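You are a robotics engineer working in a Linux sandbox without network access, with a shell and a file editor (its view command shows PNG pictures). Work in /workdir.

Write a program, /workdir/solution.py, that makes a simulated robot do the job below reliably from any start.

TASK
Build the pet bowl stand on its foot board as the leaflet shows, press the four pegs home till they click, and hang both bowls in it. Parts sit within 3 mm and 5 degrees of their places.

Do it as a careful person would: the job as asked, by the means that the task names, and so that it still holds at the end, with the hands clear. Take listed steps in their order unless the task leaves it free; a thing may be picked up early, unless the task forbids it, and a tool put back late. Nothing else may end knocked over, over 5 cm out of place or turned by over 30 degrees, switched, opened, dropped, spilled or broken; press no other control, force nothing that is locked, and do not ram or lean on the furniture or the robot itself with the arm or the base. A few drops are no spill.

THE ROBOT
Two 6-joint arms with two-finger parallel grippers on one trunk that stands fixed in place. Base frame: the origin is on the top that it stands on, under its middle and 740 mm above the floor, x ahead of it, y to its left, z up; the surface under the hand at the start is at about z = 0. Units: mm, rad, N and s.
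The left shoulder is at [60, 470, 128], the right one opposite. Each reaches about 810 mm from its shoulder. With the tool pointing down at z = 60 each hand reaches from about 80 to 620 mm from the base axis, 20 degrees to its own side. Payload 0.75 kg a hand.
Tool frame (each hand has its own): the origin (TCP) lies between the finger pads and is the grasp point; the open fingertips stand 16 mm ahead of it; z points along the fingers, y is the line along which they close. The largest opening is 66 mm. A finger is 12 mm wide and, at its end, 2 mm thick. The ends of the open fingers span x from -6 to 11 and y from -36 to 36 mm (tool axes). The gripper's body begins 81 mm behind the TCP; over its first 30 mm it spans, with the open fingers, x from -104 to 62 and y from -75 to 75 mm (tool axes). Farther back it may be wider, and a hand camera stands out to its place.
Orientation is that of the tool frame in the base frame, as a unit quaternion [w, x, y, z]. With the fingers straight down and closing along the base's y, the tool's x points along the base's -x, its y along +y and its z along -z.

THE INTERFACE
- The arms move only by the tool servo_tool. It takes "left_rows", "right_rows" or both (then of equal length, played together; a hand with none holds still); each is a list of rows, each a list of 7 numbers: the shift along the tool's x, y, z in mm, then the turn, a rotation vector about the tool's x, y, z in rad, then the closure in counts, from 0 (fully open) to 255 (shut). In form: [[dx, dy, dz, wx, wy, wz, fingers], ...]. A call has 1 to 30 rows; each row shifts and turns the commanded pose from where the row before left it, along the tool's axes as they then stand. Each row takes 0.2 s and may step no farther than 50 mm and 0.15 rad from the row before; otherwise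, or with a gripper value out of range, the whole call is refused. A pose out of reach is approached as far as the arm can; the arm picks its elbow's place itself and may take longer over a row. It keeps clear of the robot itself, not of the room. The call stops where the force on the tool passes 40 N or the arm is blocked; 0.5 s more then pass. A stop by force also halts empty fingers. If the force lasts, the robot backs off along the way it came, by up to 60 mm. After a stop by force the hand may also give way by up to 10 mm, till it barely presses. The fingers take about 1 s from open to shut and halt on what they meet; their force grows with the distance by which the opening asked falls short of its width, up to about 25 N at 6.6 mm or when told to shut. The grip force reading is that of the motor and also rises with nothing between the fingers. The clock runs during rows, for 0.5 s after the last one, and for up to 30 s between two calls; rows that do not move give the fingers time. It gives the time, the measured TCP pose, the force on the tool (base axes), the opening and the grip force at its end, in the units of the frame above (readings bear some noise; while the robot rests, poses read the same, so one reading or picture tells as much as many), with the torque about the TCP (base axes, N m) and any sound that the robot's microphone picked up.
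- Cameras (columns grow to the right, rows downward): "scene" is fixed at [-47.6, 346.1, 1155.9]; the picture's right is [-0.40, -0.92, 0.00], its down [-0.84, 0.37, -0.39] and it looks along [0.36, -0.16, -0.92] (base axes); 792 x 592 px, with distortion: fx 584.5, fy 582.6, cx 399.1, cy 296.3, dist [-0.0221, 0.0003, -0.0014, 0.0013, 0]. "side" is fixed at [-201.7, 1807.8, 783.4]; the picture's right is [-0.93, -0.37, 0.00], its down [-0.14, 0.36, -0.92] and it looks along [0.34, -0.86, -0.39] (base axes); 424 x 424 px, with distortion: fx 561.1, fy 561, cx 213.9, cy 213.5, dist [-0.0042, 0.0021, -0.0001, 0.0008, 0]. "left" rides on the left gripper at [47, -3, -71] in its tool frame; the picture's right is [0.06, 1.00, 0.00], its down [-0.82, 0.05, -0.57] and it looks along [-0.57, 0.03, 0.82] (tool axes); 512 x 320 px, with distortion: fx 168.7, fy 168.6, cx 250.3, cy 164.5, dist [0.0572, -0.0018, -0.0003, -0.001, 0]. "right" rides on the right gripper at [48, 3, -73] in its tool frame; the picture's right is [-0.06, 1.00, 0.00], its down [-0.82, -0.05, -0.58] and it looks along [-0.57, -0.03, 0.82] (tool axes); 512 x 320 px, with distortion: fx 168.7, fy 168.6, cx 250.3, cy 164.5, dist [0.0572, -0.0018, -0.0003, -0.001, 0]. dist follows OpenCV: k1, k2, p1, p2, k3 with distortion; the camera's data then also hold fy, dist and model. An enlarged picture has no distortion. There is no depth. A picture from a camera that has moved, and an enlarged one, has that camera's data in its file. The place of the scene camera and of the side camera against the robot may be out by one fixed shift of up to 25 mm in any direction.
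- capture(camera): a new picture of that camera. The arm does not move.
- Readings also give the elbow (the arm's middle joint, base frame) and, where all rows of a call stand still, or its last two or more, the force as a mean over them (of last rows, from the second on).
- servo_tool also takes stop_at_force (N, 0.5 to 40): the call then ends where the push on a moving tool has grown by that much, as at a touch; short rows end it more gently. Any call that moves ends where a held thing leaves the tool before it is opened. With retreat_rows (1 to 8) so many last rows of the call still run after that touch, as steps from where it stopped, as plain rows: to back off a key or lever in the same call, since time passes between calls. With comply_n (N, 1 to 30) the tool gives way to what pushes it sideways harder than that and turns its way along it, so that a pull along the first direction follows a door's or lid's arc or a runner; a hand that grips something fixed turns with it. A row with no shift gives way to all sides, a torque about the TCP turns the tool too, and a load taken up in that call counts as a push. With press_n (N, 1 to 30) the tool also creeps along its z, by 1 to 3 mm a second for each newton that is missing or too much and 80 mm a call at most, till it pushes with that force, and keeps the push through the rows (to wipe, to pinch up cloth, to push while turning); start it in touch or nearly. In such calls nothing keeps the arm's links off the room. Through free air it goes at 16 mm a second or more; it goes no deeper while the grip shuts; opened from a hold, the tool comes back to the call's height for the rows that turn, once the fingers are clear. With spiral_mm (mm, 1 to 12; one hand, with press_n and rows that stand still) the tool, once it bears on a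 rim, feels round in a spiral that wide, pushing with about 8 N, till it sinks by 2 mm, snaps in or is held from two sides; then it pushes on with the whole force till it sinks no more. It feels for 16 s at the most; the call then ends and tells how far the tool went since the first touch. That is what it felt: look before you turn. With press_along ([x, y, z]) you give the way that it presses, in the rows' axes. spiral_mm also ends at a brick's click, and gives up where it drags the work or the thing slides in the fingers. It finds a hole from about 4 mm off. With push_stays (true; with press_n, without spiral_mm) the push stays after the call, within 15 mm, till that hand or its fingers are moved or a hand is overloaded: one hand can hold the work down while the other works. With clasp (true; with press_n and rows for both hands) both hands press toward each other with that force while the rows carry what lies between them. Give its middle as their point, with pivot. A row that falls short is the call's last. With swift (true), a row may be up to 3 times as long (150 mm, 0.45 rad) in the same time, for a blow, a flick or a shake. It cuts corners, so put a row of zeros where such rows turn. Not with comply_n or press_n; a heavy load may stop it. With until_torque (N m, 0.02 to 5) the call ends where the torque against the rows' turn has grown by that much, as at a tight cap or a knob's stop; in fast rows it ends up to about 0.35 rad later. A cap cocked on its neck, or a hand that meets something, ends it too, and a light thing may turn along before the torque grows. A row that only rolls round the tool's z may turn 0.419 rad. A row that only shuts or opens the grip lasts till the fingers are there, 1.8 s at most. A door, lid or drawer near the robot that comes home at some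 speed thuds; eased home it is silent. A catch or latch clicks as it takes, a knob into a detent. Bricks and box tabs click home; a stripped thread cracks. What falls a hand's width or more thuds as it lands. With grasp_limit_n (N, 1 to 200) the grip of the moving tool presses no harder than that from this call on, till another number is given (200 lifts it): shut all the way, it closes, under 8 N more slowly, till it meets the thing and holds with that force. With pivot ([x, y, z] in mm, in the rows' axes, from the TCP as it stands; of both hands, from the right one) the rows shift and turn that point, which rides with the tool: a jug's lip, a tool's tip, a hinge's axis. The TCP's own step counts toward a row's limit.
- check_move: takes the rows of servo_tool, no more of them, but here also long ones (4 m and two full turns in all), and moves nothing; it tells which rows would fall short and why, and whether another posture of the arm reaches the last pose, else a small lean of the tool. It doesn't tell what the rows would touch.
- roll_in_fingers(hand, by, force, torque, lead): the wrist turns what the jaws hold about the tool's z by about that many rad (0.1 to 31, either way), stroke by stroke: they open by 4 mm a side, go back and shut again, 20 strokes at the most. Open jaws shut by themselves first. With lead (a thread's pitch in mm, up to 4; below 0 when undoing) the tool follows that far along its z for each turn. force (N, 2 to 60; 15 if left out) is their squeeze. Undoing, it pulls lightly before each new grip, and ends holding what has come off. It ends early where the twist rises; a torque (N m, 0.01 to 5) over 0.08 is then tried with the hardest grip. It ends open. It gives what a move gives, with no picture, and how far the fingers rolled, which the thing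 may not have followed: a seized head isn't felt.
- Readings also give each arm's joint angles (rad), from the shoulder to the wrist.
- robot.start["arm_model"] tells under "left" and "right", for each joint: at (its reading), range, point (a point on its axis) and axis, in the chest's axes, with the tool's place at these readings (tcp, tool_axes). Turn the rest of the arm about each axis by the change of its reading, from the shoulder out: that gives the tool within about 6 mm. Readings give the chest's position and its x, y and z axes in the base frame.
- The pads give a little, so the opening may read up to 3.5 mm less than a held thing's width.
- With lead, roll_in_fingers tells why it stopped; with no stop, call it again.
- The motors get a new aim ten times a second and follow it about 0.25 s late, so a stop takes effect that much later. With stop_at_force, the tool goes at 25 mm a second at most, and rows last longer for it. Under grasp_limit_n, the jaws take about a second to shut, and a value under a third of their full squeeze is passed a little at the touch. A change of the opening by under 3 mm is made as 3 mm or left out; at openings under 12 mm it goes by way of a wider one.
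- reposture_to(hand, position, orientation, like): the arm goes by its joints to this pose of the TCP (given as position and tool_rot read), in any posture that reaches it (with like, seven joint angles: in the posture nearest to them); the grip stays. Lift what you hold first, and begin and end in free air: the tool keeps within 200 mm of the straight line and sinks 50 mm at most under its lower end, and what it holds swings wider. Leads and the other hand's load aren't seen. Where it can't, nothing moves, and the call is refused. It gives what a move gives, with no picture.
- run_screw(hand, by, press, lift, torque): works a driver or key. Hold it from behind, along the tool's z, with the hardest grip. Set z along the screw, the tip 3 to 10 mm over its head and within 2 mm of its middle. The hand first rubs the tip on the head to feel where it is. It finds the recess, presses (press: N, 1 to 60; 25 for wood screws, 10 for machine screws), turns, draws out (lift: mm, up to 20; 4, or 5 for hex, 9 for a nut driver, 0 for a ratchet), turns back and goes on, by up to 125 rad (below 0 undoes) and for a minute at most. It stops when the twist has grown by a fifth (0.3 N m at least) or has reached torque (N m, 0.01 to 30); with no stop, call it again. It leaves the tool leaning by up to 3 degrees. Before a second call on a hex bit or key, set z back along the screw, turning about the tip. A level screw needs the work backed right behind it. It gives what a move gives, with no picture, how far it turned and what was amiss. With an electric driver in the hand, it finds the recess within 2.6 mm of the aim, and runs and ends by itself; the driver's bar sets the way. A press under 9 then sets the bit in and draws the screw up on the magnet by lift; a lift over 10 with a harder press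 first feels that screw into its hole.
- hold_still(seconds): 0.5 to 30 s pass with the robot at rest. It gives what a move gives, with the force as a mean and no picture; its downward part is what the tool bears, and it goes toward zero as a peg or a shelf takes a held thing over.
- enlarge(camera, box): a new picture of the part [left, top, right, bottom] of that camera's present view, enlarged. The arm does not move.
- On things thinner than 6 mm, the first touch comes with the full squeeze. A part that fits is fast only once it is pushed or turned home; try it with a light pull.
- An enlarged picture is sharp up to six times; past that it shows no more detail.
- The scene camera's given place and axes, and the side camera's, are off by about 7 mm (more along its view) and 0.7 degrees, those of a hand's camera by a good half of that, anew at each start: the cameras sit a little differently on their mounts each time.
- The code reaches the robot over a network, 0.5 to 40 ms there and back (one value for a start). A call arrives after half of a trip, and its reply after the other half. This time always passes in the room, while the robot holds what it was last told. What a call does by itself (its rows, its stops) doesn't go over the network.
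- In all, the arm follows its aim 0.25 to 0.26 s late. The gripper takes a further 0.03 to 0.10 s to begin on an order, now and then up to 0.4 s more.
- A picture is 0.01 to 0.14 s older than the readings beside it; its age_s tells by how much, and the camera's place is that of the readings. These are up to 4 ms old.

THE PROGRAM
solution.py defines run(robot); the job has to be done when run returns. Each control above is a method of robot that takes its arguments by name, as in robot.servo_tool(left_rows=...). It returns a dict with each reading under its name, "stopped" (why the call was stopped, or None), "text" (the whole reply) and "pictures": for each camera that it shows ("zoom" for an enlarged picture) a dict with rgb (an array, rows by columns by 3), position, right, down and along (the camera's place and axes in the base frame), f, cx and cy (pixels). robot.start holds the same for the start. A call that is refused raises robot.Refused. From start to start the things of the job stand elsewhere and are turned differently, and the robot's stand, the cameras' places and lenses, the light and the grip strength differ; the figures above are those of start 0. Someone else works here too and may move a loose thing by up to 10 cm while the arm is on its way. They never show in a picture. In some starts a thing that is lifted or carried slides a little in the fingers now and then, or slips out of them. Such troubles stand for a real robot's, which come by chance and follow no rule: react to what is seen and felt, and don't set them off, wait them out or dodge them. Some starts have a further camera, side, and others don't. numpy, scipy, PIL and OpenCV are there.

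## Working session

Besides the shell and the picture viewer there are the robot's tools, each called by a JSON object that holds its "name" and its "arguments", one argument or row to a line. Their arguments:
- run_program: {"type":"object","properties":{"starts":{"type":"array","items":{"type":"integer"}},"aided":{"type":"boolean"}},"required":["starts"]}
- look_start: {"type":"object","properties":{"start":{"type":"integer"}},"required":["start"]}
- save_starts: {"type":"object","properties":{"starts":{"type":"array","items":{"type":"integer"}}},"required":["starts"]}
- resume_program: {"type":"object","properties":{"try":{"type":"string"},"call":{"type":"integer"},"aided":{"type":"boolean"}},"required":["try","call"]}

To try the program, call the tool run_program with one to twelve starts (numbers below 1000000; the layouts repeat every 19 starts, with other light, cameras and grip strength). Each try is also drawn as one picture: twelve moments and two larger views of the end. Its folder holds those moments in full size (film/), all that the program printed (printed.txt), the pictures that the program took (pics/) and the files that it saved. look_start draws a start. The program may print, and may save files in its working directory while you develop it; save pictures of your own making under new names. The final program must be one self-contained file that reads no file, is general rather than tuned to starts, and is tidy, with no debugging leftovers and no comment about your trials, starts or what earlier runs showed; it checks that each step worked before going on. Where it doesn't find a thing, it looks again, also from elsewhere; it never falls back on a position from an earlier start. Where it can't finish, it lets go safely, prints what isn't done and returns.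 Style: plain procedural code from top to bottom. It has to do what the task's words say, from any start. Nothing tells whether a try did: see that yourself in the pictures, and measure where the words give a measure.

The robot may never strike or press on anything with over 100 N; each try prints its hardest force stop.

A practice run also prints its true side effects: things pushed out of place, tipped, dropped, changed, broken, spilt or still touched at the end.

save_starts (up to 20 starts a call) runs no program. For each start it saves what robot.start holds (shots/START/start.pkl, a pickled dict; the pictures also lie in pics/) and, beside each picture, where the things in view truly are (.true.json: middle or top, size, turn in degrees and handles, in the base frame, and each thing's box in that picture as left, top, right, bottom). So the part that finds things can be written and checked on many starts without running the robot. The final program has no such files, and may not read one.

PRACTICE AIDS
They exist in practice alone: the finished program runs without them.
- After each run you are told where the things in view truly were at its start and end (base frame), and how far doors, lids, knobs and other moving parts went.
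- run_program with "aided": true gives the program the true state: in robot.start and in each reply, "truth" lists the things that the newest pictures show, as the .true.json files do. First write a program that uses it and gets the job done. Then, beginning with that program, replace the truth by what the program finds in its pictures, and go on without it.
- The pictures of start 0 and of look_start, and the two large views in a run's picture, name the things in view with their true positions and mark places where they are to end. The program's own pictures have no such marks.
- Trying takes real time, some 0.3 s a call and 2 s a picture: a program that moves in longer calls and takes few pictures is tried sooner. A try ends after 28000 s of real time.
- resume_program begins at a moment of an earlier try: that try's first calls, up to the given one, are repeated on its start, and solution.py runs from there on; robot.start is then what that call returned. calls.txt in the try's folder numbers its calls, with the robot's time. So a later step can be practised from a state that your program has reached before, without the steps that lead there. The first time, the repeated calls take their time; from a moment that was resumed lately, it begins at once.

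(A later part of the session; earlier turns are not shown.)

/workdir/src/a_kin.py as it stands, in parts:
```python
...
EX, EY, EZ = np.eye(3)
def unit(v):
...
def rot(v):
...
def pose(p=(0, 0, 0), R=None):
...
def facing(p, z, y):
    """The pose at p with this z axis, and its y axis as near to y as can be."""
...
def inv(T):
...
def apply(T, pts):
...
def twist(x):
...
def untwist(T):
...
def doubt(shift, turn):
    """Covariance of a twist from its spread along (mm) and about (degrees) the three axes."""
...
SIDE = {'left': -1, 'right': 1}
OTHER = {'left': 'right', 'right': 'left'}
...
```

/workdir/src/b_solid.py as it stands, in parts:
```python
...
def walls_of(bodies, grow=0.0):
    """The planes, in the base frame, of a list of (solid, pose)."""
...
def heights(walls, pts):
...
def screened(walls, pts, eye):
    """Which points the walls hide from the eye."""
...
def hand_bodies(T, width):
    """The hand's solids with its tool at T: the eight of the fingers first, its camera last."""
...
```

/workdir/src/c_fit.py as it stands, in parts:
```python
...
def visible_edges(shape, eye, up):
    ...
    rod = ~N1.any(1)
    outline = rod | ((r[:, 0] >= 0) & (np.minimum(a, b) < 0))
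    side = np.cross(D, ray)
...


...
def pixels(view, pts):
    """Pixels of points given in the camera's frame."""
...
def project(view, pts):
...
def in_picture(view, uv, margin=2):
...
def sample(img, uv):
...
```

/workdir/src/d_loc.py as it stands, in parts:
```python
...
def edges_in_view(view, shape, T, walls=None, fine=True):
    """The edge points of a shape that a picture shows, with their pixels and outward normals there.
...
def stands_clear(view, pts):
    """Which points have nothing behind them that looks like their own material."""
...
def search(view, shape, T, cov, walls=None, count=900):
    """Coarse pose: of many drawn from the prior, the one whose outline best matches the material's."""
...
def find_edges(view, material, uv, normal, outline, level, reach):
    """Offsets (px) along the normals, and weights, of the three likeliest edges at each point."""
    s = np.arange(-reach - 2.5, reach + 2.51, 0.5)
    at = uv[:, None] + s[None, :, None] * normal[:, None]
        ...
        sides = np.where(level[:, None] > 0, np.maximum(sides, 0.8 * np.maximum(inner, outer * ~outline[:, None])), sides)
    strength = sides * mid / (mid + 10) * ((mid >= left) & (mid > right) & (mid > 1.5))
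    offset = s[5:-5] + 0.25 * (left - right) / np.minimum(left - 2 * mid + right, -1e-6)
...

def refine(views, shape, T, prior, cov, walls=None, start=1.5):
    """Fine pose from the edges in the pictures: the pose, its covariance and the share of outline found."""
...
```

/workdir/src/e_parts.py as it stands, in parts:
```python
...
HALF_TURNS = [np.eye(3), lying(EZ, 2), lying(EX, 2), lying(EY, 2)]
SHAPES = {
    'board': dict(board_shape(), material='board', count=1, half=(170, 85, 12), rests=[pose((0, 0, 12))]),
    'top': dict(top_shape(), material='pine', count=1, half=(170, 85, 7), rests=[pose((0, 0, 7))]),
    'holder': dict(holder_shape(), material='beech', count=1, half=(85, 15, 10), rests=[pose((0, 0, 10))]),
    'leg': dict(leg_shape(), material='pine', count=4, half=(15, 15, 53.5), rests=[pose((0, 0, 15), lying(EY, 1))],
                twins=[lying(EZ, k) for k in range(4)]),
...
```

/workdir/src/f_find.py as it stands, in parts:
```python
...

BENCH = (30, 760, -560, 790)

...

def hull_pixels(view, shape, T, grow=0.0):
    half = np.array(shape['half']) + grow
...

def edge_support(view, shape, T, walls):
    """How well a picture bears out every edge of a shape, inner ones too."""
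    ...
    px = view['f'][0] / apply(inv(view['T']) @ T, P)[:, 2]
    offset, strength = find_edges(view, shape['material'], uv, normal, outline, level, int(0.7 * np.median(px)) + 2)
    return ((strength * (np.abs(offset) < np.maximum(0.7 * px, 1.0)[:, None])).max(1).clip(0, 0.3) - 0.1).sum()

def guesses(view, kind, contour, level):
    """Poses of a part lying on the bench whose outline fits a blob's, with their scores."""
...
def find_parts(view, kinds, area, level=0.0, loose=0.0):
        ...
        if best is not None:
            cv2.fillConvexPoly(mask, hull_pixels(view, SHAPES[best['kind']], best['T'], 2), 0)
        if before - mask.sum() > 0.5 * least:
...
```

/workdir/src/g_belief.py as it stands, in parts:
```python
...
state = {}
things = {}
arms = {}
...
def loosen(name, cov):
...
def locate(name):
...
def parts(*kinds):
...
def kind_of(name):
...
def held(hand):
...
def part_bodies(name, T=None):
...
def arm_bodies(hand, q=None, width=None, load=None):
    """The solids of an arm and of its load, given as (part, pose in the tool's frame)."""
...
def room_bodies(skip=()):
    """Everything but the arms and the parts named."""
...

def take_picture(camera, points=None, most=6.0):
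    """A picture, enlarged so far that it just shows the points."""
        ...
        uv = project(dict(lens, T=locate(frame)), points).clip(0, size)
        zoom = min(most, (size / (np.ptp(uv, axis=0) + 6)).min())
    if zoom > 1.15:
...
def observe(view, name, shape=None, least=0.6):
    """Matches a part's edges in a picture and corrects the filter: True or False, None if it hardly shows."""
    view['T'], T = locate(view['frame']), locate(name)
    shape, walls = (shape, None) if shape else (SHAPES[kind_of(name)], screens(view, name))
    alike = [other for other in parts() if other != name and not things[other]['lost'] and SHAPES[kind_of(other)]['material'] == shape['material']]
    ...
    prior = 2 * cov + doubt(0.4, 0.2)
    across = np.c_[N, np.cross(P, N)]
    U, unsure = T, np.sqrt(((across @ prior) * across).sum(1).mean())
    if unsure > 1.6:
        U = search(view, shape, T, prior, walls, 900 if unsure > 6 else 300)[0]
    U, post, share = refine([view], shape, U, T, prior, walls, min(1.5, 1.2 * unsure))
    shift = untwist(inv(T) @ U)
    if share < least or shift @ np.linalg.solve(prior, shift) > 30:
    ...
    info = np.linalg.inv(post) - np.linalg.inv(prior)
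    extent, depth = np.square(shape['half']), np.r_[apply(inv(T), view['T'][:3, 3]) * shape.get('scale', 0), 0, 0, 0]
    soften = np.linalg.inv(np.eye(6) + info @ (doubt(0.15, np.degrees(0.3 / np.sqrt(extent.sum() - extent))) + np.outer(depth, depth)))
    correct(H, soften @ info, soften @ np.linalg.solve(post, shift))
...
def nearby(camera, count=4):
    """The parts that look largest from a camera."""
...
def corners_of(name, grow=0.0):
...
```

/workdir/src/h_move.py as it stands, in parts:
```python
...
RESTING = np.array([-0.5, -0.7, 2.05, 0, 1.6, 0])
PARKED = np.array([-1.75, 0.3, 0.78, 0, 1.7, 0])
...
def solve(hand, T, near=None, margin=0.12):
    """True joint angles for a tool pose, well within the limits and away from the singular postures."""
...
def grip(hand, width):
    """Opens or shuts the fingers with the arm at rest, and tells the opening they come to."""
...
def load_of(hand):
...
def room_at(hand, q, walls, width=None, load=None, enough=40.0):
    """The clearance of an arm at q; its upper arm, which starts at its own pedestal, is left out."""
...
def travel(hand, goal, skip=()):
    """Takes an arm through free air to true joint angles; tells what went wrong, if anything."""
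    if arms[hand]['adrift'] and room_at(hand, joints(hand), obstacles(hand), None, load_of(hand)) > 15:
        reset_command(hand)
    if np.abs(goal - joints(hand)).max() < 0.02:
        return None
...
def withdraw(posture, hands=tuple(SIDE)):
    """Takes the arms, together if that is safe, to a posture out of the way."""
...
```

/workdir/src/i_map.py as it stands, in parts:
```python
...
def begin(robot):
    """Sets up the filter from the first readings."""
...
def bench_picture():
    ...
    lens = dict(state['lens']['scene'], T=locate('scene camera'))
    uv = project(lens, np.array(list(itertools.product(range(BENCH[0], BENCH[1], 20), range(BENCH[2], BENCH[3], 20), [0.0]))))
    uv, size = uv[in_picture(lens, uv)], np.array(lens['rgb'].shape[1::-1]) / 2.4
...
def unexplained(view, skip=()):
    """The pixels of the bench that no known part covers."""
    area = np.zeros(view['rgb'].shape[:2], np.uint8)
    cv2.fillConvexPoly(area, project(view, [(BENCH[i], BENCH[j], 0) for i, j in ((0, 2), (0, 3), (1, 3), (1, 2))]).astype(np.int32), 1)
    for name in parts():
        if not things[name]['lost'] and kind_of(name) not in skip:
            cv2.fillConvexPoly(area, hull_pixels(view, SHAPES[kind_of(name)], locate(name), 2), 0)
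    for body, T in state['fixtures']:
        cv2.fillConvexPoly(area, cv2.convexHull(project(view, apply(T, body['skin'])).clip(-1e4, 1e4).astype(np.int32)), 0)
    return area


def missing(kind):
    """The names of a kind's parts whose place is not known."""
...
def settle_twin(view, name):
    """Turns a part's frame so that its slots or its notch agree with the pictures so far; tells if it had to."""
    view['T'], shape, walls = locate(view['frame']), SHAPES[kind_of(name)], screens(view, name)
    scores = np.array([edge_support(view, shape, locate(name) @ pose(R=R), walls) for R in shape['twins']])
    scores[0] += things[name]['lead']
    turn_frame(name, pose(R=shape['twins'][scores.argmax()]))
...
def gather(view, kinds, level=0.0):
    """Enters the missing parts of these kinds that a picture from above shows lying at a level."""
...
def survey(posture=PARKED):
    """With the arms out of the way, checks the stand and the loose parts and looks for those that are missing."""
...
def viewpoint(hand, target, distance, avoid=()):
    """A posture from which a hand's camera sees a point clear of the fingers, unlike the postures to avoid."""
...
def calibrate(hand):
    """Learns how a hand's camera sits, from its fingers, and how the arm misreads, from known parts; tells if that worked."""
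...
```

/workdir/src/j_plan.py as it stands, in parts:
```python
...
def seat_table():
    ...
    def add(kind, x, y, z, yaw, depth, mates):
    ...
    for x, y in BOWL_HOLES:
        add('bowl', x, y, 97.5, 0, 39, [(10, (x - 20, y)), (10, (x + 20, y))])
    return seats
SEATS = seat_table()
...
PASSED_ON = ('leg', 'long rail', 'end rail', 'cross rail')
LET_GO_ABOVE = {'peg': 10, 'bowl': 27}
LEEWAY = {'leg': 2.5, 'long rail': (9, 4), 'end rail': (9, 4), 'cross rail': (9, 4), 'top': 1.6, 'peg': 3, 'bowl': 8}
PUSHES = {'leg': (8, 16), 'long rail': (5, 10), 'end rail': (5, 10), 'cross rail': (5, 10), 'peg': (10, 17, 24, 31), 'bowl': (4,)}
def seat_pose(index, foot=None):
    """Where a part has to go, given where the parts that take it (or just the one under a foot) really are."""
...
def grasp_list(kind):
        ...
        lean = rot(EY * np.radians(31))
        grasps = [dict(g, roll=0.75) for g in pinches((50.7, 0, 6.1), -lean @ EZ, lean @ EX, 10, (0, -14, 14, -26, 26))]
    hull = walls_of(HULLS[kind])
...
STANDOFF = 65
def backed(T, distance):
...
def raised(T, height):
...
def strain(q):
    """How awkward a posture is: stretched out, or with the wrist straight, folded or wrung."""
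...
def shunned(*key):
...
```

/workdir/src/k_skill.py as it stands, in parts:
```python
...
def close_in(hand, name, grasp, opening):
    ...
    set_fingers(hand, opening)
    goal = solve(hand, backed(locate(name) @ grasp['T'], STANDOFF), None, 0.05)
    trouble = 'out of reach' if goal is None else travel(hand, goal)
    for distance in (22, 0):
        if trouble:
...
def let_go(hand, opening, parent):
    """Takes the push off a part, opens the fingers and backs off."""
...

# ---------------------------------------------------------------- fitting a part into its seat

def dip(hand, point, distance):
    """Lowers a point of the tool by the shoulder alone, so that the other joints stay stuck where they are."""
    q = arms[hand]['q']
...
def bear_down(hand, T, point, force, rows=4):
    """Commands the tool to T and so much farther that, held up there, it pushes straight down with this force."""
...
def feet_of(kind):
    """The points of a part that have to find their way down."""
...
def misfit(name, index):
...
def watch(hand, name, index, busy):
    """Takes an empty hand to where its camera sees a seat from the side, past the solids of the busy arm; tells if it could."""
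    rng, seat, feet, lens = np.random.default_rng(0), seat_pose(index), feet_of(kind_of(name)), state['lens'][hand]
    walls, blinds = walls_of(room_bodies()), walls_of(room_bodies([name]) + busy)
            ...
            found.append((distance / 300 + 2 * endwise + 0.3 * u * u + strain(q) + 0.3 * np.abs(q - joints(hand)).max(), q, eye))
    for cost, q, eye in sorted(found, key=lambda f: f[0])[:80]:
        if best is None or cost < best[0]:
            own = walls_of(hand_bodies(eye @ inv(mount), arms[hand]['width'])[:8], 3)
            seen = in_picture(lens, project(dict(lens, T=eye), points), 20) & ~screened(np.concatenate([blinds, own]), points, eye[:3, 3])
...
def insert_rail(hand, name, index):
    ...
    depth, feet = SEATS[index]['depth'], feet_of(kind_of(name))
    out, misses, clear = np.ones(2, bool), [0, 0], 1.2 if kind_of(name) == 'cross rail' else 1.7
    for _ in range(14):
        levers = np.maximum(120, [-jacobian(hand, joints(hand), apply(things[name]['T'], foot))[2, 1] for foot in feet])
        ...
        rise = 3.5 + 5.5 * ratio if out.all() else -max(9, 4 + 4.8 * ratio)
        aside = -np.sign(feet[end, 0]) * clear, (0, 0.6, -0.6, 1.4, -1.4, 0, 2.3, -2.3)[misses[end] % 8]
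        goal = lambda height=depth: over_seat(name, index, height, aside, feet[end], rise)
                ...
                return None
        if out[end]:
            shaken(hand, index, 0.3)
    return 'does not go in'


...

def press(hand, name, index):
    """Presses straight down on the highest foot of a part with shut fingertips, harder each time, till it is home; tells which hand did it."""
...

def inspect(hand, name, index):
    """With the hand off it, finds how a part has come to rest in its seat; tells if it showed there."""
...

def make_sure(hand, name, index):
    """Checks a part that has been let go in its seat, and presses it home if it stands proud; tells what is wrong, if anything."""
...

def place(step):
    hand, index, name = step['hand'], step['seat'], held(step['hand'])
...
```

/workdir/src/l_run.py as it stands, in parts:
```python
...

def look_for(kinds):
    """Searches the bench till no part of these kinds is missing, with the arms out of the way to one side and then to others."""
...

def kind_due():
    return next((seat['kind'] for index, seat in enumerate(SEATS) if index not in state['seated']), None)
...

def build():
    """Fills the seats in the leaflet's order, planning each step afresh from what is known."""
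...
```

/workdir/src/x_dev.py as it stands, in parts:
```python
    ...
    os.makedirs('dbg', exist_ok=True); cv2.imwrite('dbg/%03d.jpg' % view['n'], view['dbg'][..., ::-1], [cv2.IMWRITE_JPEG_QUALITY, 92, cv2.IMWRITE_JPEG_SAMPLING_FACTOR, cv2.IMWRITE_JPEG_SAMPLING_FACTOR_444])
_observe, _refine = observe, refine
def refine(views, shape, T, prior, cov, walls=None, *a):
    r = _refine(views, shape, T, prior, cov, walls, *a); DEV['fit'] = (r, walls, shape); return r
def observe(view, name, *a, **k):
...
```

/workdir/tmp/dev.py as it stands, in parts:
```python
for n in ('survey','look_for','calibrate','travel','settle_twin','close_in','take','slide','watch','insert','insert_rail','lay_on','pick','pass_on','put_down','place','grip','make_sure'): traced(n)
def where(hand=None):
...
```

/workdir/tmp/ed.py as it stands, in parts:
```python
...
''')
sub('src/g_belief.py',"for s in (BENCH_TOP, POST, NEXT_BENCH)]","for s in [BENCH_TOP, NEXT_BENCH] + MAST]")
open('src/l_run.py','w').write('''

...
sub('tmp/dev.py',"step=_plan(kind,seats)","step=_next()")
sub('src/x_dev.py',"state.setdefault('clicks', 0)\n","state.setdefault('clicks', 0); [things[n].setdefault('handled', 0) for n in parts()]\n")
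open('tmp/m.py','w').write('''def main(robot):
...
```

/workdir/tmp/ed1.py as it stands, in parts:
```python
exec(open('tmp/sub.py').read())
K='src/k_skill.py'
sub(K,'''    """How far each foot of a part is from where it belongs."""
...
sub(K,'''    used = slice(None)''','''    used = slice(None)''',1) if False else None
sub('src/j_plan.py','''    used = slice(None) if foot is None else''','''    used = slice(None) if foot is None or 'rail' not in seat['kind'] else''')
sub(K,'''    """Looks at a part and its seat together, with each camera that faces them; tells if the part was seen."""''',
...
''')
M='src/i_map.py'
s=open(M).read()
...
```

View /workdir/tmp/o.png

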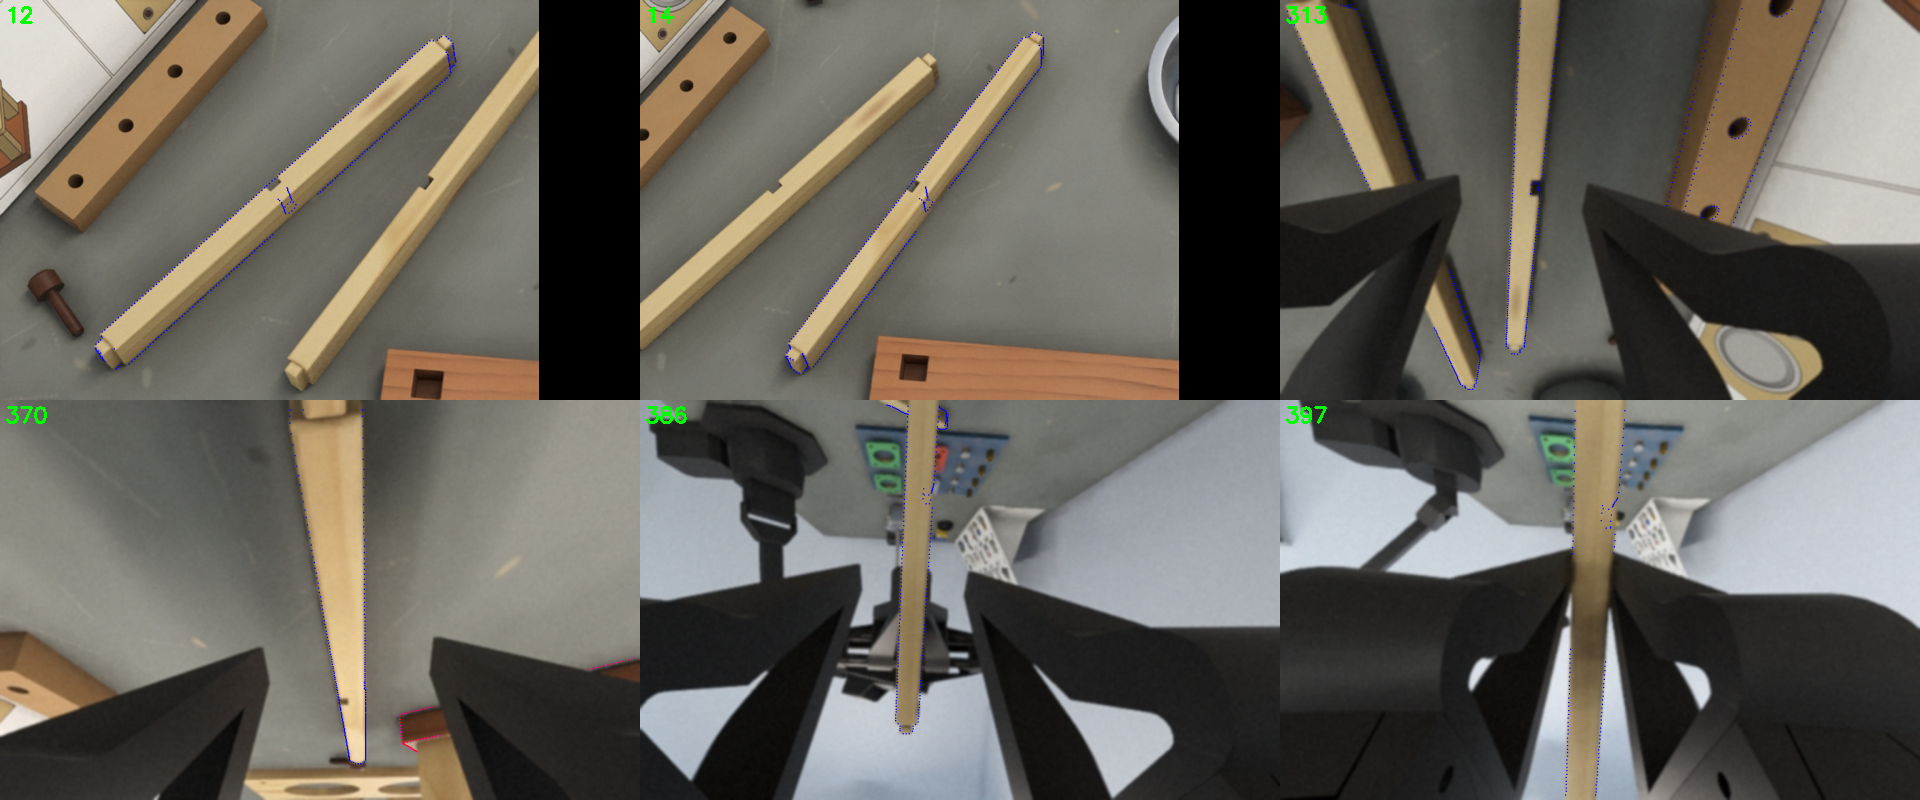

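```bash
cd /workdir; cp -r src tmp/src_c10; cat > tmp/e.py <<'EOF'
from sub import sub
sub('src/c_fit.py',"(np.minimum(a, b) < 0))","(np.minimum(a, b) < 0.03))")
D='src/d_loc.py'
sub(D,'''    """Offsets (px) along the normals, and weights, of the three likeliest edges at each point."""
    s = np.arange(-reach - 2.5, reach + 2.51, 0.5)''','''    """Offsets (px) along the normals, and weights, of the three likeliest edges within reach of each point."""
    s = np.arange(-reach.max() - 2.5, reach.max() + 2.51, 0.5)''')
sub(D,"(mid > right) & (mid > 1.5))","(mid > right) & (mid > 1.5) & (np.abs(s[5:-5]) <= reach[:, None]))")
s=open(D).read(); i=s.index('def refine(')
s=s[:i]+'''def unsureness(P, N, cov):
    """How far each edge point may be off, across its edge."""
    across = np.c_[N, np.cross(P, N)]
    return np.sqrt(((across @ cov) * across).sum(1))


def refine(view, shape, T, prior, cov, walls=None, slack=(1.5, 1.5)):
    """Fine pose from a picture's edges: the pose, its covariance and the share of outline found.

    At first an edge is sought as far off as the prior allows, within the bounds of the slack."""
    info, post, share = np.linalg.inv(cov + 1e-12 * np.eye(6)), cov, 0.0
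    for fade, least in ((1, 0), (0.6, 0), (0.35, 0), (0, 0.3), (0, 0.25)):
        P, N, outline, uv, normal, scale, level = edges_in_view(view, shape, T, walls)
        if not len(P):
            return T, cov, 0.0
        C = inv(view['T']) @ T
        px, play = view['f'][0] / apply(C, P)[:, 2], least + fade * np.clip(1.2 * unsureness(P, N, cov), *slack)
        tol = np.maximum(play * px, 0.4 + 0.6 * play)
        reach = np.minimum(2.5 * np.maximum(tol, np.median(tol)) + 1, 30).astype(int)
        offset, strength = find_edges(view, shape['material'], uv, normal, outline, level, reach)
        J = np.column_stack([((pixels(view, apply(C, P + 0.01 * e)) - uv) * normal).sum(1) * 100 for e in np.eye(3)])
        J = np.c_[J, np.cross(P, J)]
        noise = np.hypot(0.3, 0.2 * px) * np.sqrt(np.maximum(1, 3 / scale)) * np.where((level < 0) & (apply(T, P)[:, 2] < 5), 2.5, 1)
        due = outline * np.where(stands_clear(view, apply(T, P + N)), 1, 0.3)
        away, x, rows = untwist(inv(prior) @ T), np.zeros(6), np.arange(len(J))
        for _ in range(4):
            miss = offset - (J @ x)[:, None]
            vote = strength / (1 + (miss / tol[:, None]) ** 2) ** 2
            pick = vote.argmax(1)
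            w = vote[rows, pick] / noise ** 2
            post = np.linalg.inv(J.T @ (J * w[:, None]) + info)
            x = post @ (J.T @ (w * offset[rows, pick]) - info @ away)
        T = T @ twist(x)
        good = ((np.abs(miss) < 2 * tol[:, None]) & (strength > 0.12)).any(1)
        share = good @ due / max(due.sum(), 10)
    return T, post, share


def fit_shape(view, shape, T, cov, walls, unsure):
    """The better of two fits: one from a coarse search, where the pose is unsure, and one from the pose as it stands."""
    fits = []
    if unsure > 1.6:
        fits.append(refine(view, shape, search(view, shape, T, cov, walls, 900 if unsure > 6 else 300)[0], T, cov, walls))
    if not fits or (unsure < 6 and fits[0][2] < 0.8):
        fits.append(refine(view, shape, T, T, cov, walls, (min(1.5, 1.2 * unsure), 4.0)))
    return max(fits, key=lambda fit: fit[2])
'''
open(D,'w').write(s)
F='src/f_find.py'
sub(F,"refine([view], shape,","refine(view, shape,")
sub(F,"level, int(0.7 * np.median(px)) + 2)","level, (0.7 * px).astype(int) + 2)")
sub(F,'''def guesses(''','''def notch_support(view, T, walls):
    """How well a picture bears out a long rail's notch: where that opens, the rail looks unlike the wood on either side."""
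    eye, support = view['T'][:3, 3], 0.0
    for normal, spots in ((EZ, [(y, 14) for y in (3.3, 4.5, 5.7)]), (EY, [(7, z) for z in (8, 10, 12)])):
        pts = apply(T, [(x, y, z) for x in (-2, 0, 2, -15, -11, 11, 15) for y, z in spots])
        ray, uv = eye - pts.mean(0), project(view, pts)
        size = 5 * view['f'][0] * (T[:3, :3] @ normal @ ray) / (ray @ ray)
        if size > 2 and in_picture(view, uv).all() and not screened(walls, pts, eye).any():
            tone = np.log(sample(view['rgb'], uv) + 10).reshape(7, 3, 3).mean(1)
            support += min(size, 8) * (min(np.abs(tone[:3].mean(0) - np.median(tone[3:], 0)).max(), 0.5) - 0.17)
    return support


def guesses(''')
G='src/g_belief.py'
sub(G,'''    across = np.c_[N, np.cross(P, N)]
    U, unsure = T, np.sqrt(((across @ prior) * across).sum(1).mean())
    if unsure > 1.6:
        U = search(view, shape, T, prior, walls, 900 if unsure > 6 else 300)[0]
    U, post, share = refine([view], shape, U, T, prior, walls, min(1.5, 1.2 * unsure))
''','''    U, post, share = fit_shape(view, shape, T, prior, walls, np.sqrt(np.mean(unsureness(P, N, prior) ** 2)))
''')
sub(G,'''    extent, depth = np.square(shape['half']), np.r_[apply(inv(T), view['T'][:3, 3]) * shape.get('scale', 0), 0, 0, 0]
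''','''    extent, eye = np.square(shape['half']), apply(inv(T), view['T'][:3, 3])
    endwise = 'rail' in name and view['frame'] == f"{things[name]['parent']} camera"
    depth = np.r_[4 * EX if endwise else eye * shape.get('scale', 0), 0, 0, 0]
''')
sub(G,'''    """Matches a part's edges in a picture and corrects the filter: True or False, None if it hardly shows."""''',
'''    """Matches a part's edges in a picture and corrects the filter: True or False, None if it hardly shows.

    A picture tells little of a peg's distance, or of how far along a rail the hand that took the picture holds it."""''')
I='src/i_map.py'
sub(I,'''    scores = np.array([edge_support(view, shape, locate(name) @ pose(R=R), walls) for R in shape['twins']])
''','''    poses = [locate(name) @ pose(R=R) for R in shape['twins']]
    scores = np.array([edge_support(view, shape, T, walls) if kind_of(name) == 'leg' else notch_support(view, T, walls) for T in poses])
''')
X='src/x_dev.py'
sub(X,'''_observe, _refine = observe, refine
def refine(views, shape, T, prior, cov, walls=None, *a):
    r = _refine(views, shape, T, prior, cov, walls, *a); DEV['fit'] = (r, walls, shape); return r''','''_observe, _fit = observe, fit_shape
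def fit_shape(view, shape, T, cov, walls, *a):
    r = _fit(view, shape, T, cov, walls, *a); DEV['fit'] = (r, walls, shape); return r''')
EOF
PYTHONPATH=tmp python3 tmp/e.py; grep -n "refine(\|find_edges(" src/*.py | cut -c1-120; cat > tmp/t1.py <<'EOF'
exec(open('tmp/pk.py').read())
import re
for run in ('024_start7','024_start2','024_start0','024_start9'):
    L=open(f'runs/{run}/dbg.txt').read()
    first=min(int(f.split('_')[-1][:-4]) for f in glob.glob(f'runs/{run}/ck_*.pkl'))
    for n,name in re.findall(r'(?m)^ *(\d+) +\d+ settle_twin \. (long rail \d)',L):
        n=int(n)
        if n>first: continue
        ck(run,first); v=getview(run,n); observe(v,name)
        print(run,n,name,[round(float(notch_support(v,locate(name)@pose(R=R),None)),1) for R in HALF_TURNS], locate(name)[2,:3])
EOF
python3 tmp/t1.py
```

```text
src/d_loc.py:144:def find_edges(view, material, uv, normal, outline, level, reach):
src/d_loc.py:172:def refine(view, shape, T, prior, cov, walls=None, slack=(1.5, 1.5)):
src/d_loc.py:185:        offset, strength = find_edges(view, shape['material'], uv, normal, outline, level, reach)
src/d_loc.py:208:        fits.append(refine(view, shape, search(view, shape, T, cov, walls, 900 if unsure > 6 else 300)[
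src/d_loc.py:210:        fits.append(refine(view, shape, T, T, cov, walls, (min(1.5, 1.2 * unsure), 4.0)))
src/f_find.py:47:    offset, strength = find_edges(view, shape['material'], uv, normal, outline, level, (0.7 * px).astyp
src/f_find.py:108:            U, _, share = refine(view, shape, search(view, shape, T, cov, count=200)[0], T, cov)
024_start7 12 long rail 1 [2.6, -2.0, -0.7, 0.0] [-0. -0.  1.]
024_start7 14 long rail 2 [-0.4, 0.0, 2.6, -1.8] [ 0. -0. -1.]
024_start2 15 long rail 1 [2.6, -1.3, 0.0, 0.0] [-0.  0.  1.]
024_start2 16 long rail 2 [2.6, -1.3, 0.0, 0.0] [-0.  0.  1.]
024_start0 16 long rail 1 [2.6, -2.1, -0.8, 0.0] [-0. -0.  1.]
024_start0 19 long rail 2 [2.6, -2.3, -0.8, 0.0] [ 0. -0.  1.]
024_start9 11 long rail 1 [-1.3, 2.6, 0.0, 0.0] [-0. -0.  1.]
024_start9 15 long rail 2 [2.6, -1.3, 0.0, 0.0] [-0.  0.  1.]
```

```bash
cd /workdir; sed -n 1,69p src/b_solid.py
```

```text
# ---------------------------------------------------------------- six-sided solids, for clearance and for lines of sight

def solid(low, high, step=12.0):
    """The solid between two level rectangles (x0, x1, y0, y1, z): its planes, skin points and ball."""
    corners = np.array([[[[r[i], r[2 + j], r[4]] for r in (low, high)] for j in (0, 1)] for i in (0, 1)], float)
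    centre, planes = corners.mean((0, 1, 2)), []
    for axis, end in np.ndindex(3, 2):
        face = np.take(corners, end, axis)
        n = unit(np.cross(face[1, 1] - face[0, 0], face[1, 0] - face[0, 1]))
        n *= np.sign(n @ (face[0, 0] - centre))
        planes.append(np.r_[n, -n @ face[0, 0]])
    shares = [np.linspace(0, 1, int(np.linalg.norm(np.diff(corners, axis=k), axis=3).mean() / step) + 2) for k in range(3)]
    grid = np.stack(np.meshgrid(*shares), -1).reshape(-1, 3)
    u, v, w = (np.c_[1 - s, s] for s in grid[(grid % 1 == 0).any(1)].T)
    return dict(planes=np.array(planes), skin=np.einsum('ni,nj,nk,ijkd->nd', u, v, w, corners), centre=centre,
                radius=np.linalg.norm(corners - centre, axis=3).max())


def box(x0, x1, y0, y1, z0, z1, step=12.0):
    return solid((x0, x1, y0, y1, z0), (x0, x1, y0, y1, z1), step)


def walls_of(bodies, grow=0.0):
    """The planes, in the base frame, of a list of (solid, pose)."""
    return np.array([s['planes'] @ inv(T) for s, T in bodies]).reshape(-1, 6, 4) - [0, 0, 0, grow]


def heights(walls, pts):
    return walls[..., :3] @ np.transpose(pts) + walls[..., 3:]


def clearance(bodies, walls, enough=40.0):
    """The least distance from the bodies to the walls, or enough if it is more than that."""
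    centres = [apply(T, s['centre']) for s, T in bodies]
    close = heights(walls, centres).max(1) - [s['radius'] for s, _ in bodies] < enough
    return min([enough] + [heights(walls[near], apply(T, s['skin'])).max(1).min()
                           for (s, T), near in zip(bodies, close.T) if near.any()])


def screened(walls, pts, eye):
    """Which points the walls hide from the eye."""
    if walls is None or not len(walls) or not len(pts):
        return np.zeros(len(pts), bool)
    a, b = heights(walls, pts), heights(walls, [eye])
    t = a / np.where(np.abs(a - b) < 1e-9, 1e-9, a - b)
    enter, leave = np.where(a > 0, t, 0).max(1), np.where(b > 0, t, 1).min(1)
    return ((enter < leave) & ~((a > 0) & (b > 0)).any(1)).any(0)


FINGERS = {s: [solid((a, b, *sorted((s * c, s * d)), z0), (e, f, *sorted((s * g, s * h)), z1), step)
               for a, b, c, d, z0, e, f, g, h, z1, step in ((-10.3, 13.3, 0, 13.4, -10, -0.7, 9.4, 0, 1.5, 16.3, 4.5),
                                                            (-20, 19.5, 2, 25.5, -36, -10.3, 13.3, 0, 13.4, -10, 9),
                                                            (-26, 30.5, 4, 28, -52, -20, 19.5, 2, 25.5, -36, 12),
                                                            (-26, 30.5, 5, 28, -82, -26, 30.5, 4, 28, -52, 14))] for s in (1, -1)}
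PALM = [box(-24, 24, -76, 76, -106, -81, 16), box(-106, -30, -24, 24, -140, -88, 18), box(-36, 30, -34, 34, -225, -106, 22)]
HAND_CAMERA = box(22, 66, -13, 13, -94, -66)
UPPER_ARM, FOREARM = box(-75, 30, -42, 42, -20, 330, 45), box(-32, 32, -34, 34, -25, 290, 32)
PEDESTAL = [(box(-58, 58, -58, 58, -128, 35, 999), np.eye(4)), (box(-220, -60, -70, 70, -128, -60, 999), np.eye(4))] + [
    (box(-r, r, -0.42 * r, 0.42 * r, -128, z, 999), turned(EZ, 45 * k)) for r, z in ((104, -115), (72, -43)) for k in range(4)]
BENCH_TOP, NEXT_BENCH = box(-900, 1500, -1500, 1500, -100, 0, 2000), box(60, 1500, -1500, -660, 0, 260, 2000)
MAST = [box(-54, 54, -54, 54, 0, 45, 2000), box(-45, 40, -40, 40, 45, 125, 2000), solid((-45, 28, -28, 28, 125), (-400, 28, -28, 28, 900), 2000)]


def hand_bodies(T, width):
    """The hand's solids with its tool at T: the eight of the fingers first, its camera last."""
    sides = {s: T @ pose(EY * s * width / 2) for s in FINGERS}
    return [(f, sides[s]) for s in FINGERS for f in FINGERS[s]] + [(s, T) for s in PALM + [HAND_CAMERA]]
```

```bash
cd /workdir; cat > tmp/e.py <<'EOF'
from sub import sub
J='src/j_plan.py'
sub(J,"add('bowl', x, y, 97.5, 0, 39,","add('bowl', x, y, 98.7, 0, 38,")
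sub(J,"'bowl': 27}","'bowl': 26}")
sub(J,"lean @ EX, 10, (0,","lean @ EX, 9, (0,")
H='src/h_move.py'
sub(H,'''    """Takes an arm through free air to true joint angles; tells what went wrong, if anything."""
''','''    """Takes an arm through free air to true joint angles; tells what went wrong, if anything."""
    if goal is None:
        return 'out of reach'
''')
K='src/k_skill.py'
sub(K,'''    goal = solve(hand, backed(locate(name) @ grasp['T'], STANDOFF), None, 0.05)
    trouble = 'out of reach' if goal is None else travel(hand, goal)
''','''    trouble = travel(hand, solve(hand, backed(locate(name) @ grasp['T'], STANDOFF), None, 0.05))
''')
sub(K,'''

# ---------------------------------------------------------------- fitting a part into its seat
''','''

def set_aside(hand):
    """Lays what a hand holds on a free piece of the bench, as flat as it can, however it sits in the fingers."""
    name, rng, found = held(hand), np.random.default_rng(0), []
    walls = walls_of(room_bodies([name])[1:] + arm_bodies(OTHER[hand]))
    for x, y, *lean in rng.uniform((150, -380, -1.6, -1.6), (520, 600, 1.6, 1.6), (2500, 4)):
        T = facing((x, y, 0), (*lean, -1), rng.normal(size=3))
        bodies = part_bodies(name, T @ things[name]['T']) + hand_bodies(T, 66)
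        T = raised(T, 3 - min(apply(U, s['skin'])[:, 2].min() for s, U in bodies))
        q = solve(hand, T)
        if q is not None:
            found.append(((T @ things[name]['T'])[2, 3] / 8 + strain(q), T, q))
    for _, T, q in sorted(found, key=lambda f: f[0]):
        if room_at(hand, q, walls, 66, load_of(hand)) > 25 and not travel(hand, solve(hand, raised(T, 45), q)):
            slide(hand, T, 0.2)
            let_go(hand, min(66, arms[hand]['width'] + 28), None)
            things[name]['lost'] = True
            return


# ---------------------------------------------------------------- fitting a part into its seat
''')
sub(K,"rng, seat, feet, lens = np.random.default_rng(0), seat_pose","rng, seat, feet, lens = np.random.default_rng(int(state['reply']['t'])), seat_pose")
sub(K,'''    for cost, q, eye in sorted(found, key=lambda f: f[0])[:80]:
        if best is None or cost < best[0]:
''','''    for cost, q, eye in sorted(found, key=lambda f: f[0]):
        if best is None or cost < best[0]:
''')
sub(K,'''    out, misses, clear = np.ones(2, bool), [0, 0], 1.2 if kind_of(name) == 'cross rail' else 1.7
    for _ in range(14):''','''    out, misses, tenon = np.ones(2, bool), [0, 0], 5 if kind_of(name) == 'cross rail' else 7
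    for _ in range(10):''')
sub(K,'''        aside = -np.sign(feet[end, 0]) * clear, (0,''','''        clear = tenon * (0.4 + 0.2 * (misses[end] > 2) if out.all() else 0.24)
        aside = -np.sign(feet[end, 0]) * clear, (0,''')
sub(K,'''        if out[end]:
            shaken(hand, index, 0.3)
''','''        if out[end]:
            shaken(hand, index, 0.3)
            loosen(name, doubt((2.5, 0, 0), 0))
''')
s=open(K).read(); i=s.index('def press('); j=s.index('def inspect(')
s=s[:i]+'''def poise(hand, name, index, aimed):
    """Brings the shut fingertips of the better placed hand above a point: that hand, its pose on the point and its tip, or None."""
    _, hand, T, tip = min((pressing_pose(h, aimed) for h in SIDE), key=lambda option: option[0] + 0.4 * (option[1] != hand))
    if hand and room_at(hand, solve(hand, T), walls_of(arm_bodies(OTHER[hand])), 0, enough=70) < 70:
        withdraw(RESTING, [OTHER[hand]])
    if not hand or travel(hand, solve(hand, raised(T, 40))):
        return None
    see_fit(name, index, [(hand, 1)])
    grip(hand, 0)
    return hand, T, tip


def lift_off(hand):
    slide(hand, raised(locate(hand), 45), 0.2, free=False)
    grip(hand, 66)
    return hand


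def press(hand, name, index):
    """Presses straight down on the highest foot of a part with shut fingertips, harder each time, till it is home; tells which hand did it."""
    kind, end = kind_of(name), proud(name, index).argmax()
    x, y, z = feet_of(kind)[end]
    point = np.array((10, -10, -z) if kind == 'leg' else (x - 20 * np.sign(x) * ('rail' in kind), y, -z))
    aimed = apply(locate(name), point)
    ready = poise(hand, name, index, aimed)
    if not ready:
        return hand
    hand, T, tip = ready
    goal = lambda height: pose(apply(locate(name), point) - aimed + EZ * height) @ T
    if not slide(hand, goal(6), 0.15):
        see_fit(name, index, [(hand, 1)])
        settle(hand, goal(3), tip, (1.0, 1.5, 3, 10))
        dip(hand, tip, 4)
        for force in PUSHES[kind]:
            if bear_down(hand, goal(-proud(name, index)[end]), tip, force) or state['clicks']:
                break
    return lift_off(hand)


def centre(hand, name, index, beyond):
    """Pushes a bowl from the inside to the middle of its hole, or a little beyond, with shut fingertips; tells which hand did it."""
    rim = apply(seat_pose(index), 20.5 * EZ)
    way = unit((rim - locate(name)[:3, 3]) * [1, 1, 0])
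    ready = poise(hand, name, index, rim + 34 * way)
    if not ready:
        return hand
    hand, T, tip = ready
    wall = np.array([rim + (54.3 + 0.2 * z) * rot(EZ * a) @ way + EZ * z for a in np.arange(-0.4, 0.4, 0.02) for z in range(-13, 1)])
    fingers = walls_of(hand_bodies(raised(T, -8), 0)[:8])
    reach = beyond + next(s for s in np.arange(0, 30, 0.2) if heights(fingers, wall - s * way).max(1).min() < 0)
    goal = lambda short: pose(apply(seat_pose(index), 20.5 * EZ) - rim + (reach - short) * way - 8 * EZ) @ T
    if not slide(hand, raised(goal(10), 16)) and not slide(hand, goal(10), 0.15):
        see_fit(name, index, [(hand, 1)])
        slide(hand, goal(3), 0.05)
        settle(hand, goal(0), tip, (0.6, 2.5, 3, 10))
        slide(hand, goal(10), 0.15)
    return lift_off(hand)


'''+s[j:]
i=s.index('def make_sure('); j=s.index('def place(')
s=s[:i]+'''def astray(name, index):
    """Tells if a part lies beside its seat or on it, has sunk past it or is turned the wrong way."""
    kind, high = kind_of(name), proud(name, index)
    if 'twins' in SHAPES[kind] and any(settle_twin(take_picture(c, corners_of(name, 5), 4), name) for c in ('scene', *SIDE)):
        return True
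    off = np.abs(misfit(name, index)[:, :2]).max(0) - 0.2 * high.max()
    return (off > LEEWAY[kind]).any() or high.max() > max(SEATS[index]['depth'] - 3, 4) or high.min() < -4


def make_sure(hand, name, index):
    """Checks a part that has been let go in its seat, and presses it home if it stands proud; tells what is wrong, if anything."""
    kind = kind_of(name)
    for attempt in range(5):
        if not inspect(hand, name, index):
            things[name]['lost'] = True
            return 'not in its seat'
        if astray(name, index):
            return 'beside its seat'
        if kind in PUSHES and (proud(name, index).max() > 1.5 or (kind == 'peg' and not attempt)):
            hand = press(hand, name, index)
            if kind == 'peg' and state['clicks']:
                return None
        elif kind == 'bowl' and attempt < 4 and np.linalg.norm(misfit(name, index).mean(0)[:2]) > 1.8:
            hand = centre(hand, name, index, 0.5 * attempt)
        else:
            return None
    return 'does not go home'


'''+s[j:]
open(K,'w').write(s)
I='src/i_map.py'
sub(I,'''    area = np.zeros(view['rgb'].shape[:2], np.uint8)
    cv2.fillConvexPoly(area, project(view, [(BENCH[i], BENCH[j], 0) for i, j in ((0, 2), (0, 3), (1, 3), (1, 2))]).astype(np.int32), 1)
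    for name in parts():
        if not things[name]['lost'] and kind_of(name) not in skip:
            cv2.fillConvexPoly(area, hull_pixels(view, SHAPES[kind_of(name)], locate(name), 2), 0)
    for body, T in state['fixtures']:
        cv2.fillConvexPoly(area, cv2.convexHull(project(view, apply(T, body['skin'])).clip(-1e4, 1e4).astype(np.int32)), 0)
    return area
''','''    area = np.zeros(view['rgb'].shape[:2], np.uint8)
    paint(area, view, BENCH_GRID, 1)
    for name in parts():
        if not things[name]['lost'] and kind_of(name) not in skip:
            paint(area, view, hull_points(kind_of(name), locate(name)), 0)
    for body, T in state['fixtures']:
        paint(area, view, apply(T, body['skin']), 0)
    return area
''')
sub(I,"np.array(list(itertools.product(range(BENCH[0], BENCH[1], 20), range(BENCH[2], BENCH[3], 20), [0.0])))","BENCH_GRID")
F='src/f_find.py'
sub(F,"BENCH = (30, 760, -560, 790)","BENCH_GRID = np.array(list(itertools.product(range(30, 761, 20), range(-560, 791, 20), [0.0])))")
s=open(F).read(); i=s.index('def hull_pixels('); j=s.index('def edge_support(')
s=s[:i]+'''def hull_points(kind, T):
    half = np.array(SHAPES[kind]['half']) + 2
    if kind == 'bowl':
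        a = np.linspace(0, 2 * np.pi, 24)
        return apply(T, np.r_[np.c_[np.cos(a), np.sin(a), a * 0 + 1] * half, np.c_[np.cos(a), np.sin(a), a * 0 - 1.4] * half * 0.7])
    return apply(T, np.array(list(itertools.product(np.linspace(-1, 1, 7), (-1, 1), (-1, 1)))) * half)


def paint(mask, view, pts, value):
    """Fills what the hull of the points before the camera covers."""
    ahead = apply(inv(view['T']), pts)
    if (ahead[:, 2] > 20).sum() > 2:
        cv2.fillConvexPoly(mask, cv2.convexHull(pixels(view, ahead[ahead[:, 2] > 20]).round().astype(np.int32)), value)


'''+s[j:]
s=s.replace("cv2.fillConvexPoly(mask, hull_pixels(view, SHAPES[best['kind']], best['T'], 2), 0)","paint(mask, view, hull_points(best['kind'], best['T']), 0)")
open(F,'w').write(s)
L='src/l_run.py'
s=open(L).read(); i=s.index('def look_for('); j=s.index('def kind_due(')
s=s[:i]+'''def gather_anywhere(view, kinds):
    """Enters missing parts that lie on the bench, on the board or on the top."""
    for level in [0.0] + [locate(name)[2, 3] + SHAPES[name]['half'][2] for name in parts('board', 'top') if not things[name]['lost']]:
        for kind in kinds:
            gather(view, [kind], level * (kind not in ('board', 'holder')))


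def look_for(kinds):
    """Searches till no part of these kinds is missing: from above with the arms out of the way, then with the hands' cameras."""
    for posture in (PARKED, RESTING):
        gather_anywhere(survey(posture), kinds)
        if not any(map(missing, kinds)):
            return
    for hand in SIDE:
        tried, middle = [], np.array([330, -250.0 * SIDE[hand], 0])
        for target in [locate(name)[:3, 3] for name in parts('board')] * 3 + [middle + (x, y, 0) for x in (-130, 130) for y in (-170, 170)]:
            q = viewpoint(hand, target, 300, tried) if any(map(missing, kinds)) else None
            if not travel(hand, q):
                tried.append(q)
                view = take_picture(hand, target + np.array(list(itertools.product((-150, 150), (-150, 150), [0]))), 3, 1.2)
                for name in nearby(hand, 3):
                    observe(view, name, least=0.7)
                gather_anywhere(view, kinds)
        withdraw(RESTING, [hand])


'''+s[j:]
i=s.index('def build(')
s=s[:i]+'''def free_hands():
    for hand in SIDE:
        if held(hand):
            set_aside(hand)


def carry_out(step):
    """Does a step. After a mishap, that way is shunned, and what may have moved is looked at again."""
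    name = step.get('name') or held(step['hand'])
    trouble = STEPS[step['do']](step)
    things[name]['handled'] += step['do'] in ('pass', 'put down')
    if trouble and trouble != 'turned otherwise':
        state['mishaps'][step['blame']] = shunned(*step['blame']) + 0.5
    if things[name]['lost']:
        look_for([kind_of(name)])
    elif trouble and step['do'] == 'place':
        survey()


def build():
    """Fills the seats in the leaflet's order, planning each step afresh from what is known."""
    searches = 0
    while kind_due() and sum(state['mishaps'].values()) < 15 and searches < 3:
        step = next_step()
        searches = 0 if step else searches + 1
        if step:
            carry_out(step)
        else:
            free_hands()
            look_for([kind_due()])


def run(robot):
    begin(robot)
    try:
        look_for([kind for kind in SHAPES if kind != 'holder'])
        if not missing('board') and all(calibrate(hand) or calibrate(hand) for hand in SIDE):
            build()
    except robot.Refused as refusal:
        print('The robot refused a call:', refusal)
    free_hands()
    withdraw(RESTING)
    left = [seat['kind'] for index, seat in enumerate(SEATS) if index not in state['seated']]
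    print('Not built in: ' + ', '.join(left) if left else 'The stand is built and both bowls hang in it.')
'''
open(L,'w').write(s)
G='src/g_belief.py'
sub(G,'''def take_picture(camera, points=None, most=6.0):''','''def take_picture(camera, points=None, most=6.0, least=1.0):''')
sub(G,"zoom = min(most, (size / (np.ptp(uv, axis=0) + 6)).min())","zoom = np.clip((size / (np.ptp(uv, axis=0) + 6)).min(), least, most)")
EOF
PYTHONPATH=tmp python3 tmp/e.py; grep -n "hull_pixels\|BENCH\b" src/*.py | head; grep -n "^SIDE\|^SHOULDER" src/a_kin.py
cat > tmp/m.py <<'EOF'
def main(robot):
    if robot.start['t'] < 1: return job(robot)
    resume(robot, '028'); state['mishaps'].clear(); DEV['cap'] = 2
    build(); withdraw(RESTING)
EOF
sed -i "s/'grip','make_sure'/'grip','make_sure','set_aside','centre','astray','enter'/" tmp/dev.py; ./build.sh tmp/m.py; python3 -c "import solution"
```

```text
src/b_solid.py:62:BENCH_TOP, NEXT_BENCH = box(-900, 1500, -1500, 1500, -100, 0, 2000), box(60, 1500, -1500, -660, 0, 260, 2000)
src/g_belief.py:126:    return [(s, np.eye(4)) for s in [BENCH_TOP, NEXT_BENCH] + MAST] + fixed + state['fixtures'] + loose
96:SHOULDER = {'left': np.array([60., 470, 128]), 'right': np.array([60., -470, 128])}
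97:SIDE = {'left': -1, 'right': 1}
```

{"name": "resume_program", "arguments": {
  "try": "028_start9",
  "call": 864
}}

```text
start 9: the program ran to its end; ended at 1083 s after 145 calls; force stops 0; side effects: none; picture: runs/030_start9/film.png
truly, at the start (base frame, mm): foot board middle [169.0, 216.0, 12.0], turned 15.0 degrees; stand leg middle [177.0, -307.0, 15.0], turned -151.0 degrees; stand leg middle [263.0, -301.0, 15.0], turned -170.0 degrees; stand leg middle [312.0, -254.0, 15.0], turned -170.0 degrees; stand leg middle [369.0, -286.0, 15.0], turned -178.0 degrees; long rail middle [407.0, 188.0, 14.0], turned -89.0 degrees; end rail middle [402.0, 565.0, 14.0], turned -175.0 degrees; long rail middle [448.0, 189.0, 14.0], turned -89.0 degrees; end rail middle [382.0, 646.0, 14.0], turned 146.0 degrees; narrow cross rail middle [515.0, -256.0, 10.0], turned 162.0 degrees; two-hole stand top middle [350.0, 448.0, 7.0], turned -1.0 degrees; steel pet bowl middle [171.0, -85.0, 20.0], turned -111.0 degrees; steel pet bowl middle [410.0, -116.0, 20.0], turned -89.0 degrees; dark peg middle [500.0, 253.0, 25.0], turned -93.0 degrees; dark peg middle [498.0, 209.0, 25.0], turned -93.0 degrees; dark peg middle [380.0, -7.0, 7.0], turned 144.0 degrees
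truly, at the end (base frame, mm): foot board middle [169.0, 216.0, 12.0], turned 15.0 degrees; stand leg middle [12.0, 243.0, 60.0], turned -75.0 degrees; stand leg middle [293.0, 317.0, 60.0], turned -165.0 degrees; stand leg middle [326.0, 189.0, 60.0], turned 105.0 degrees; stand leg middle [46.0, 115.0, 60.0], turned 15.0 degrees; long rail middle [186.0, 152.0, 100.0], turned 15.0 degrees; end rail middle [309.0, 253.0, 100.0], turned 105.0 degrees; long rail middle [152.0, 280.0, 100.0], turned -165.0 degrees; end rail middle [29.0, 179.0, 100.0], turned -75.0 degrees; narrow cross rail middle [169.0, 216.0, 104.0], turned -75.0 degrees; two-hole stand top middle [169.0, 216.0, 121.0], turned -165.0 degrees; steel pet bowl middle [235.0, 235.0, 111.0], turned -36.0 degrees; steel pet bowl middle [99.0, 200.0, 111.0], turned -60.0 degrees; dark peg middle [46.0, 115.0, 119.0], turned -108.0 degrees; dark peg middle [293.0, 317.0, 119.0], turned 27.0 degrees; dark peg middle [326.0, 189.0, 119.0], turned -148.0 degrees
resume (np.float64(0.4000000000000057), '/workdir/runs/028_start9/ck_864.pkl')
seated 16 cpu 9 wall 338
```

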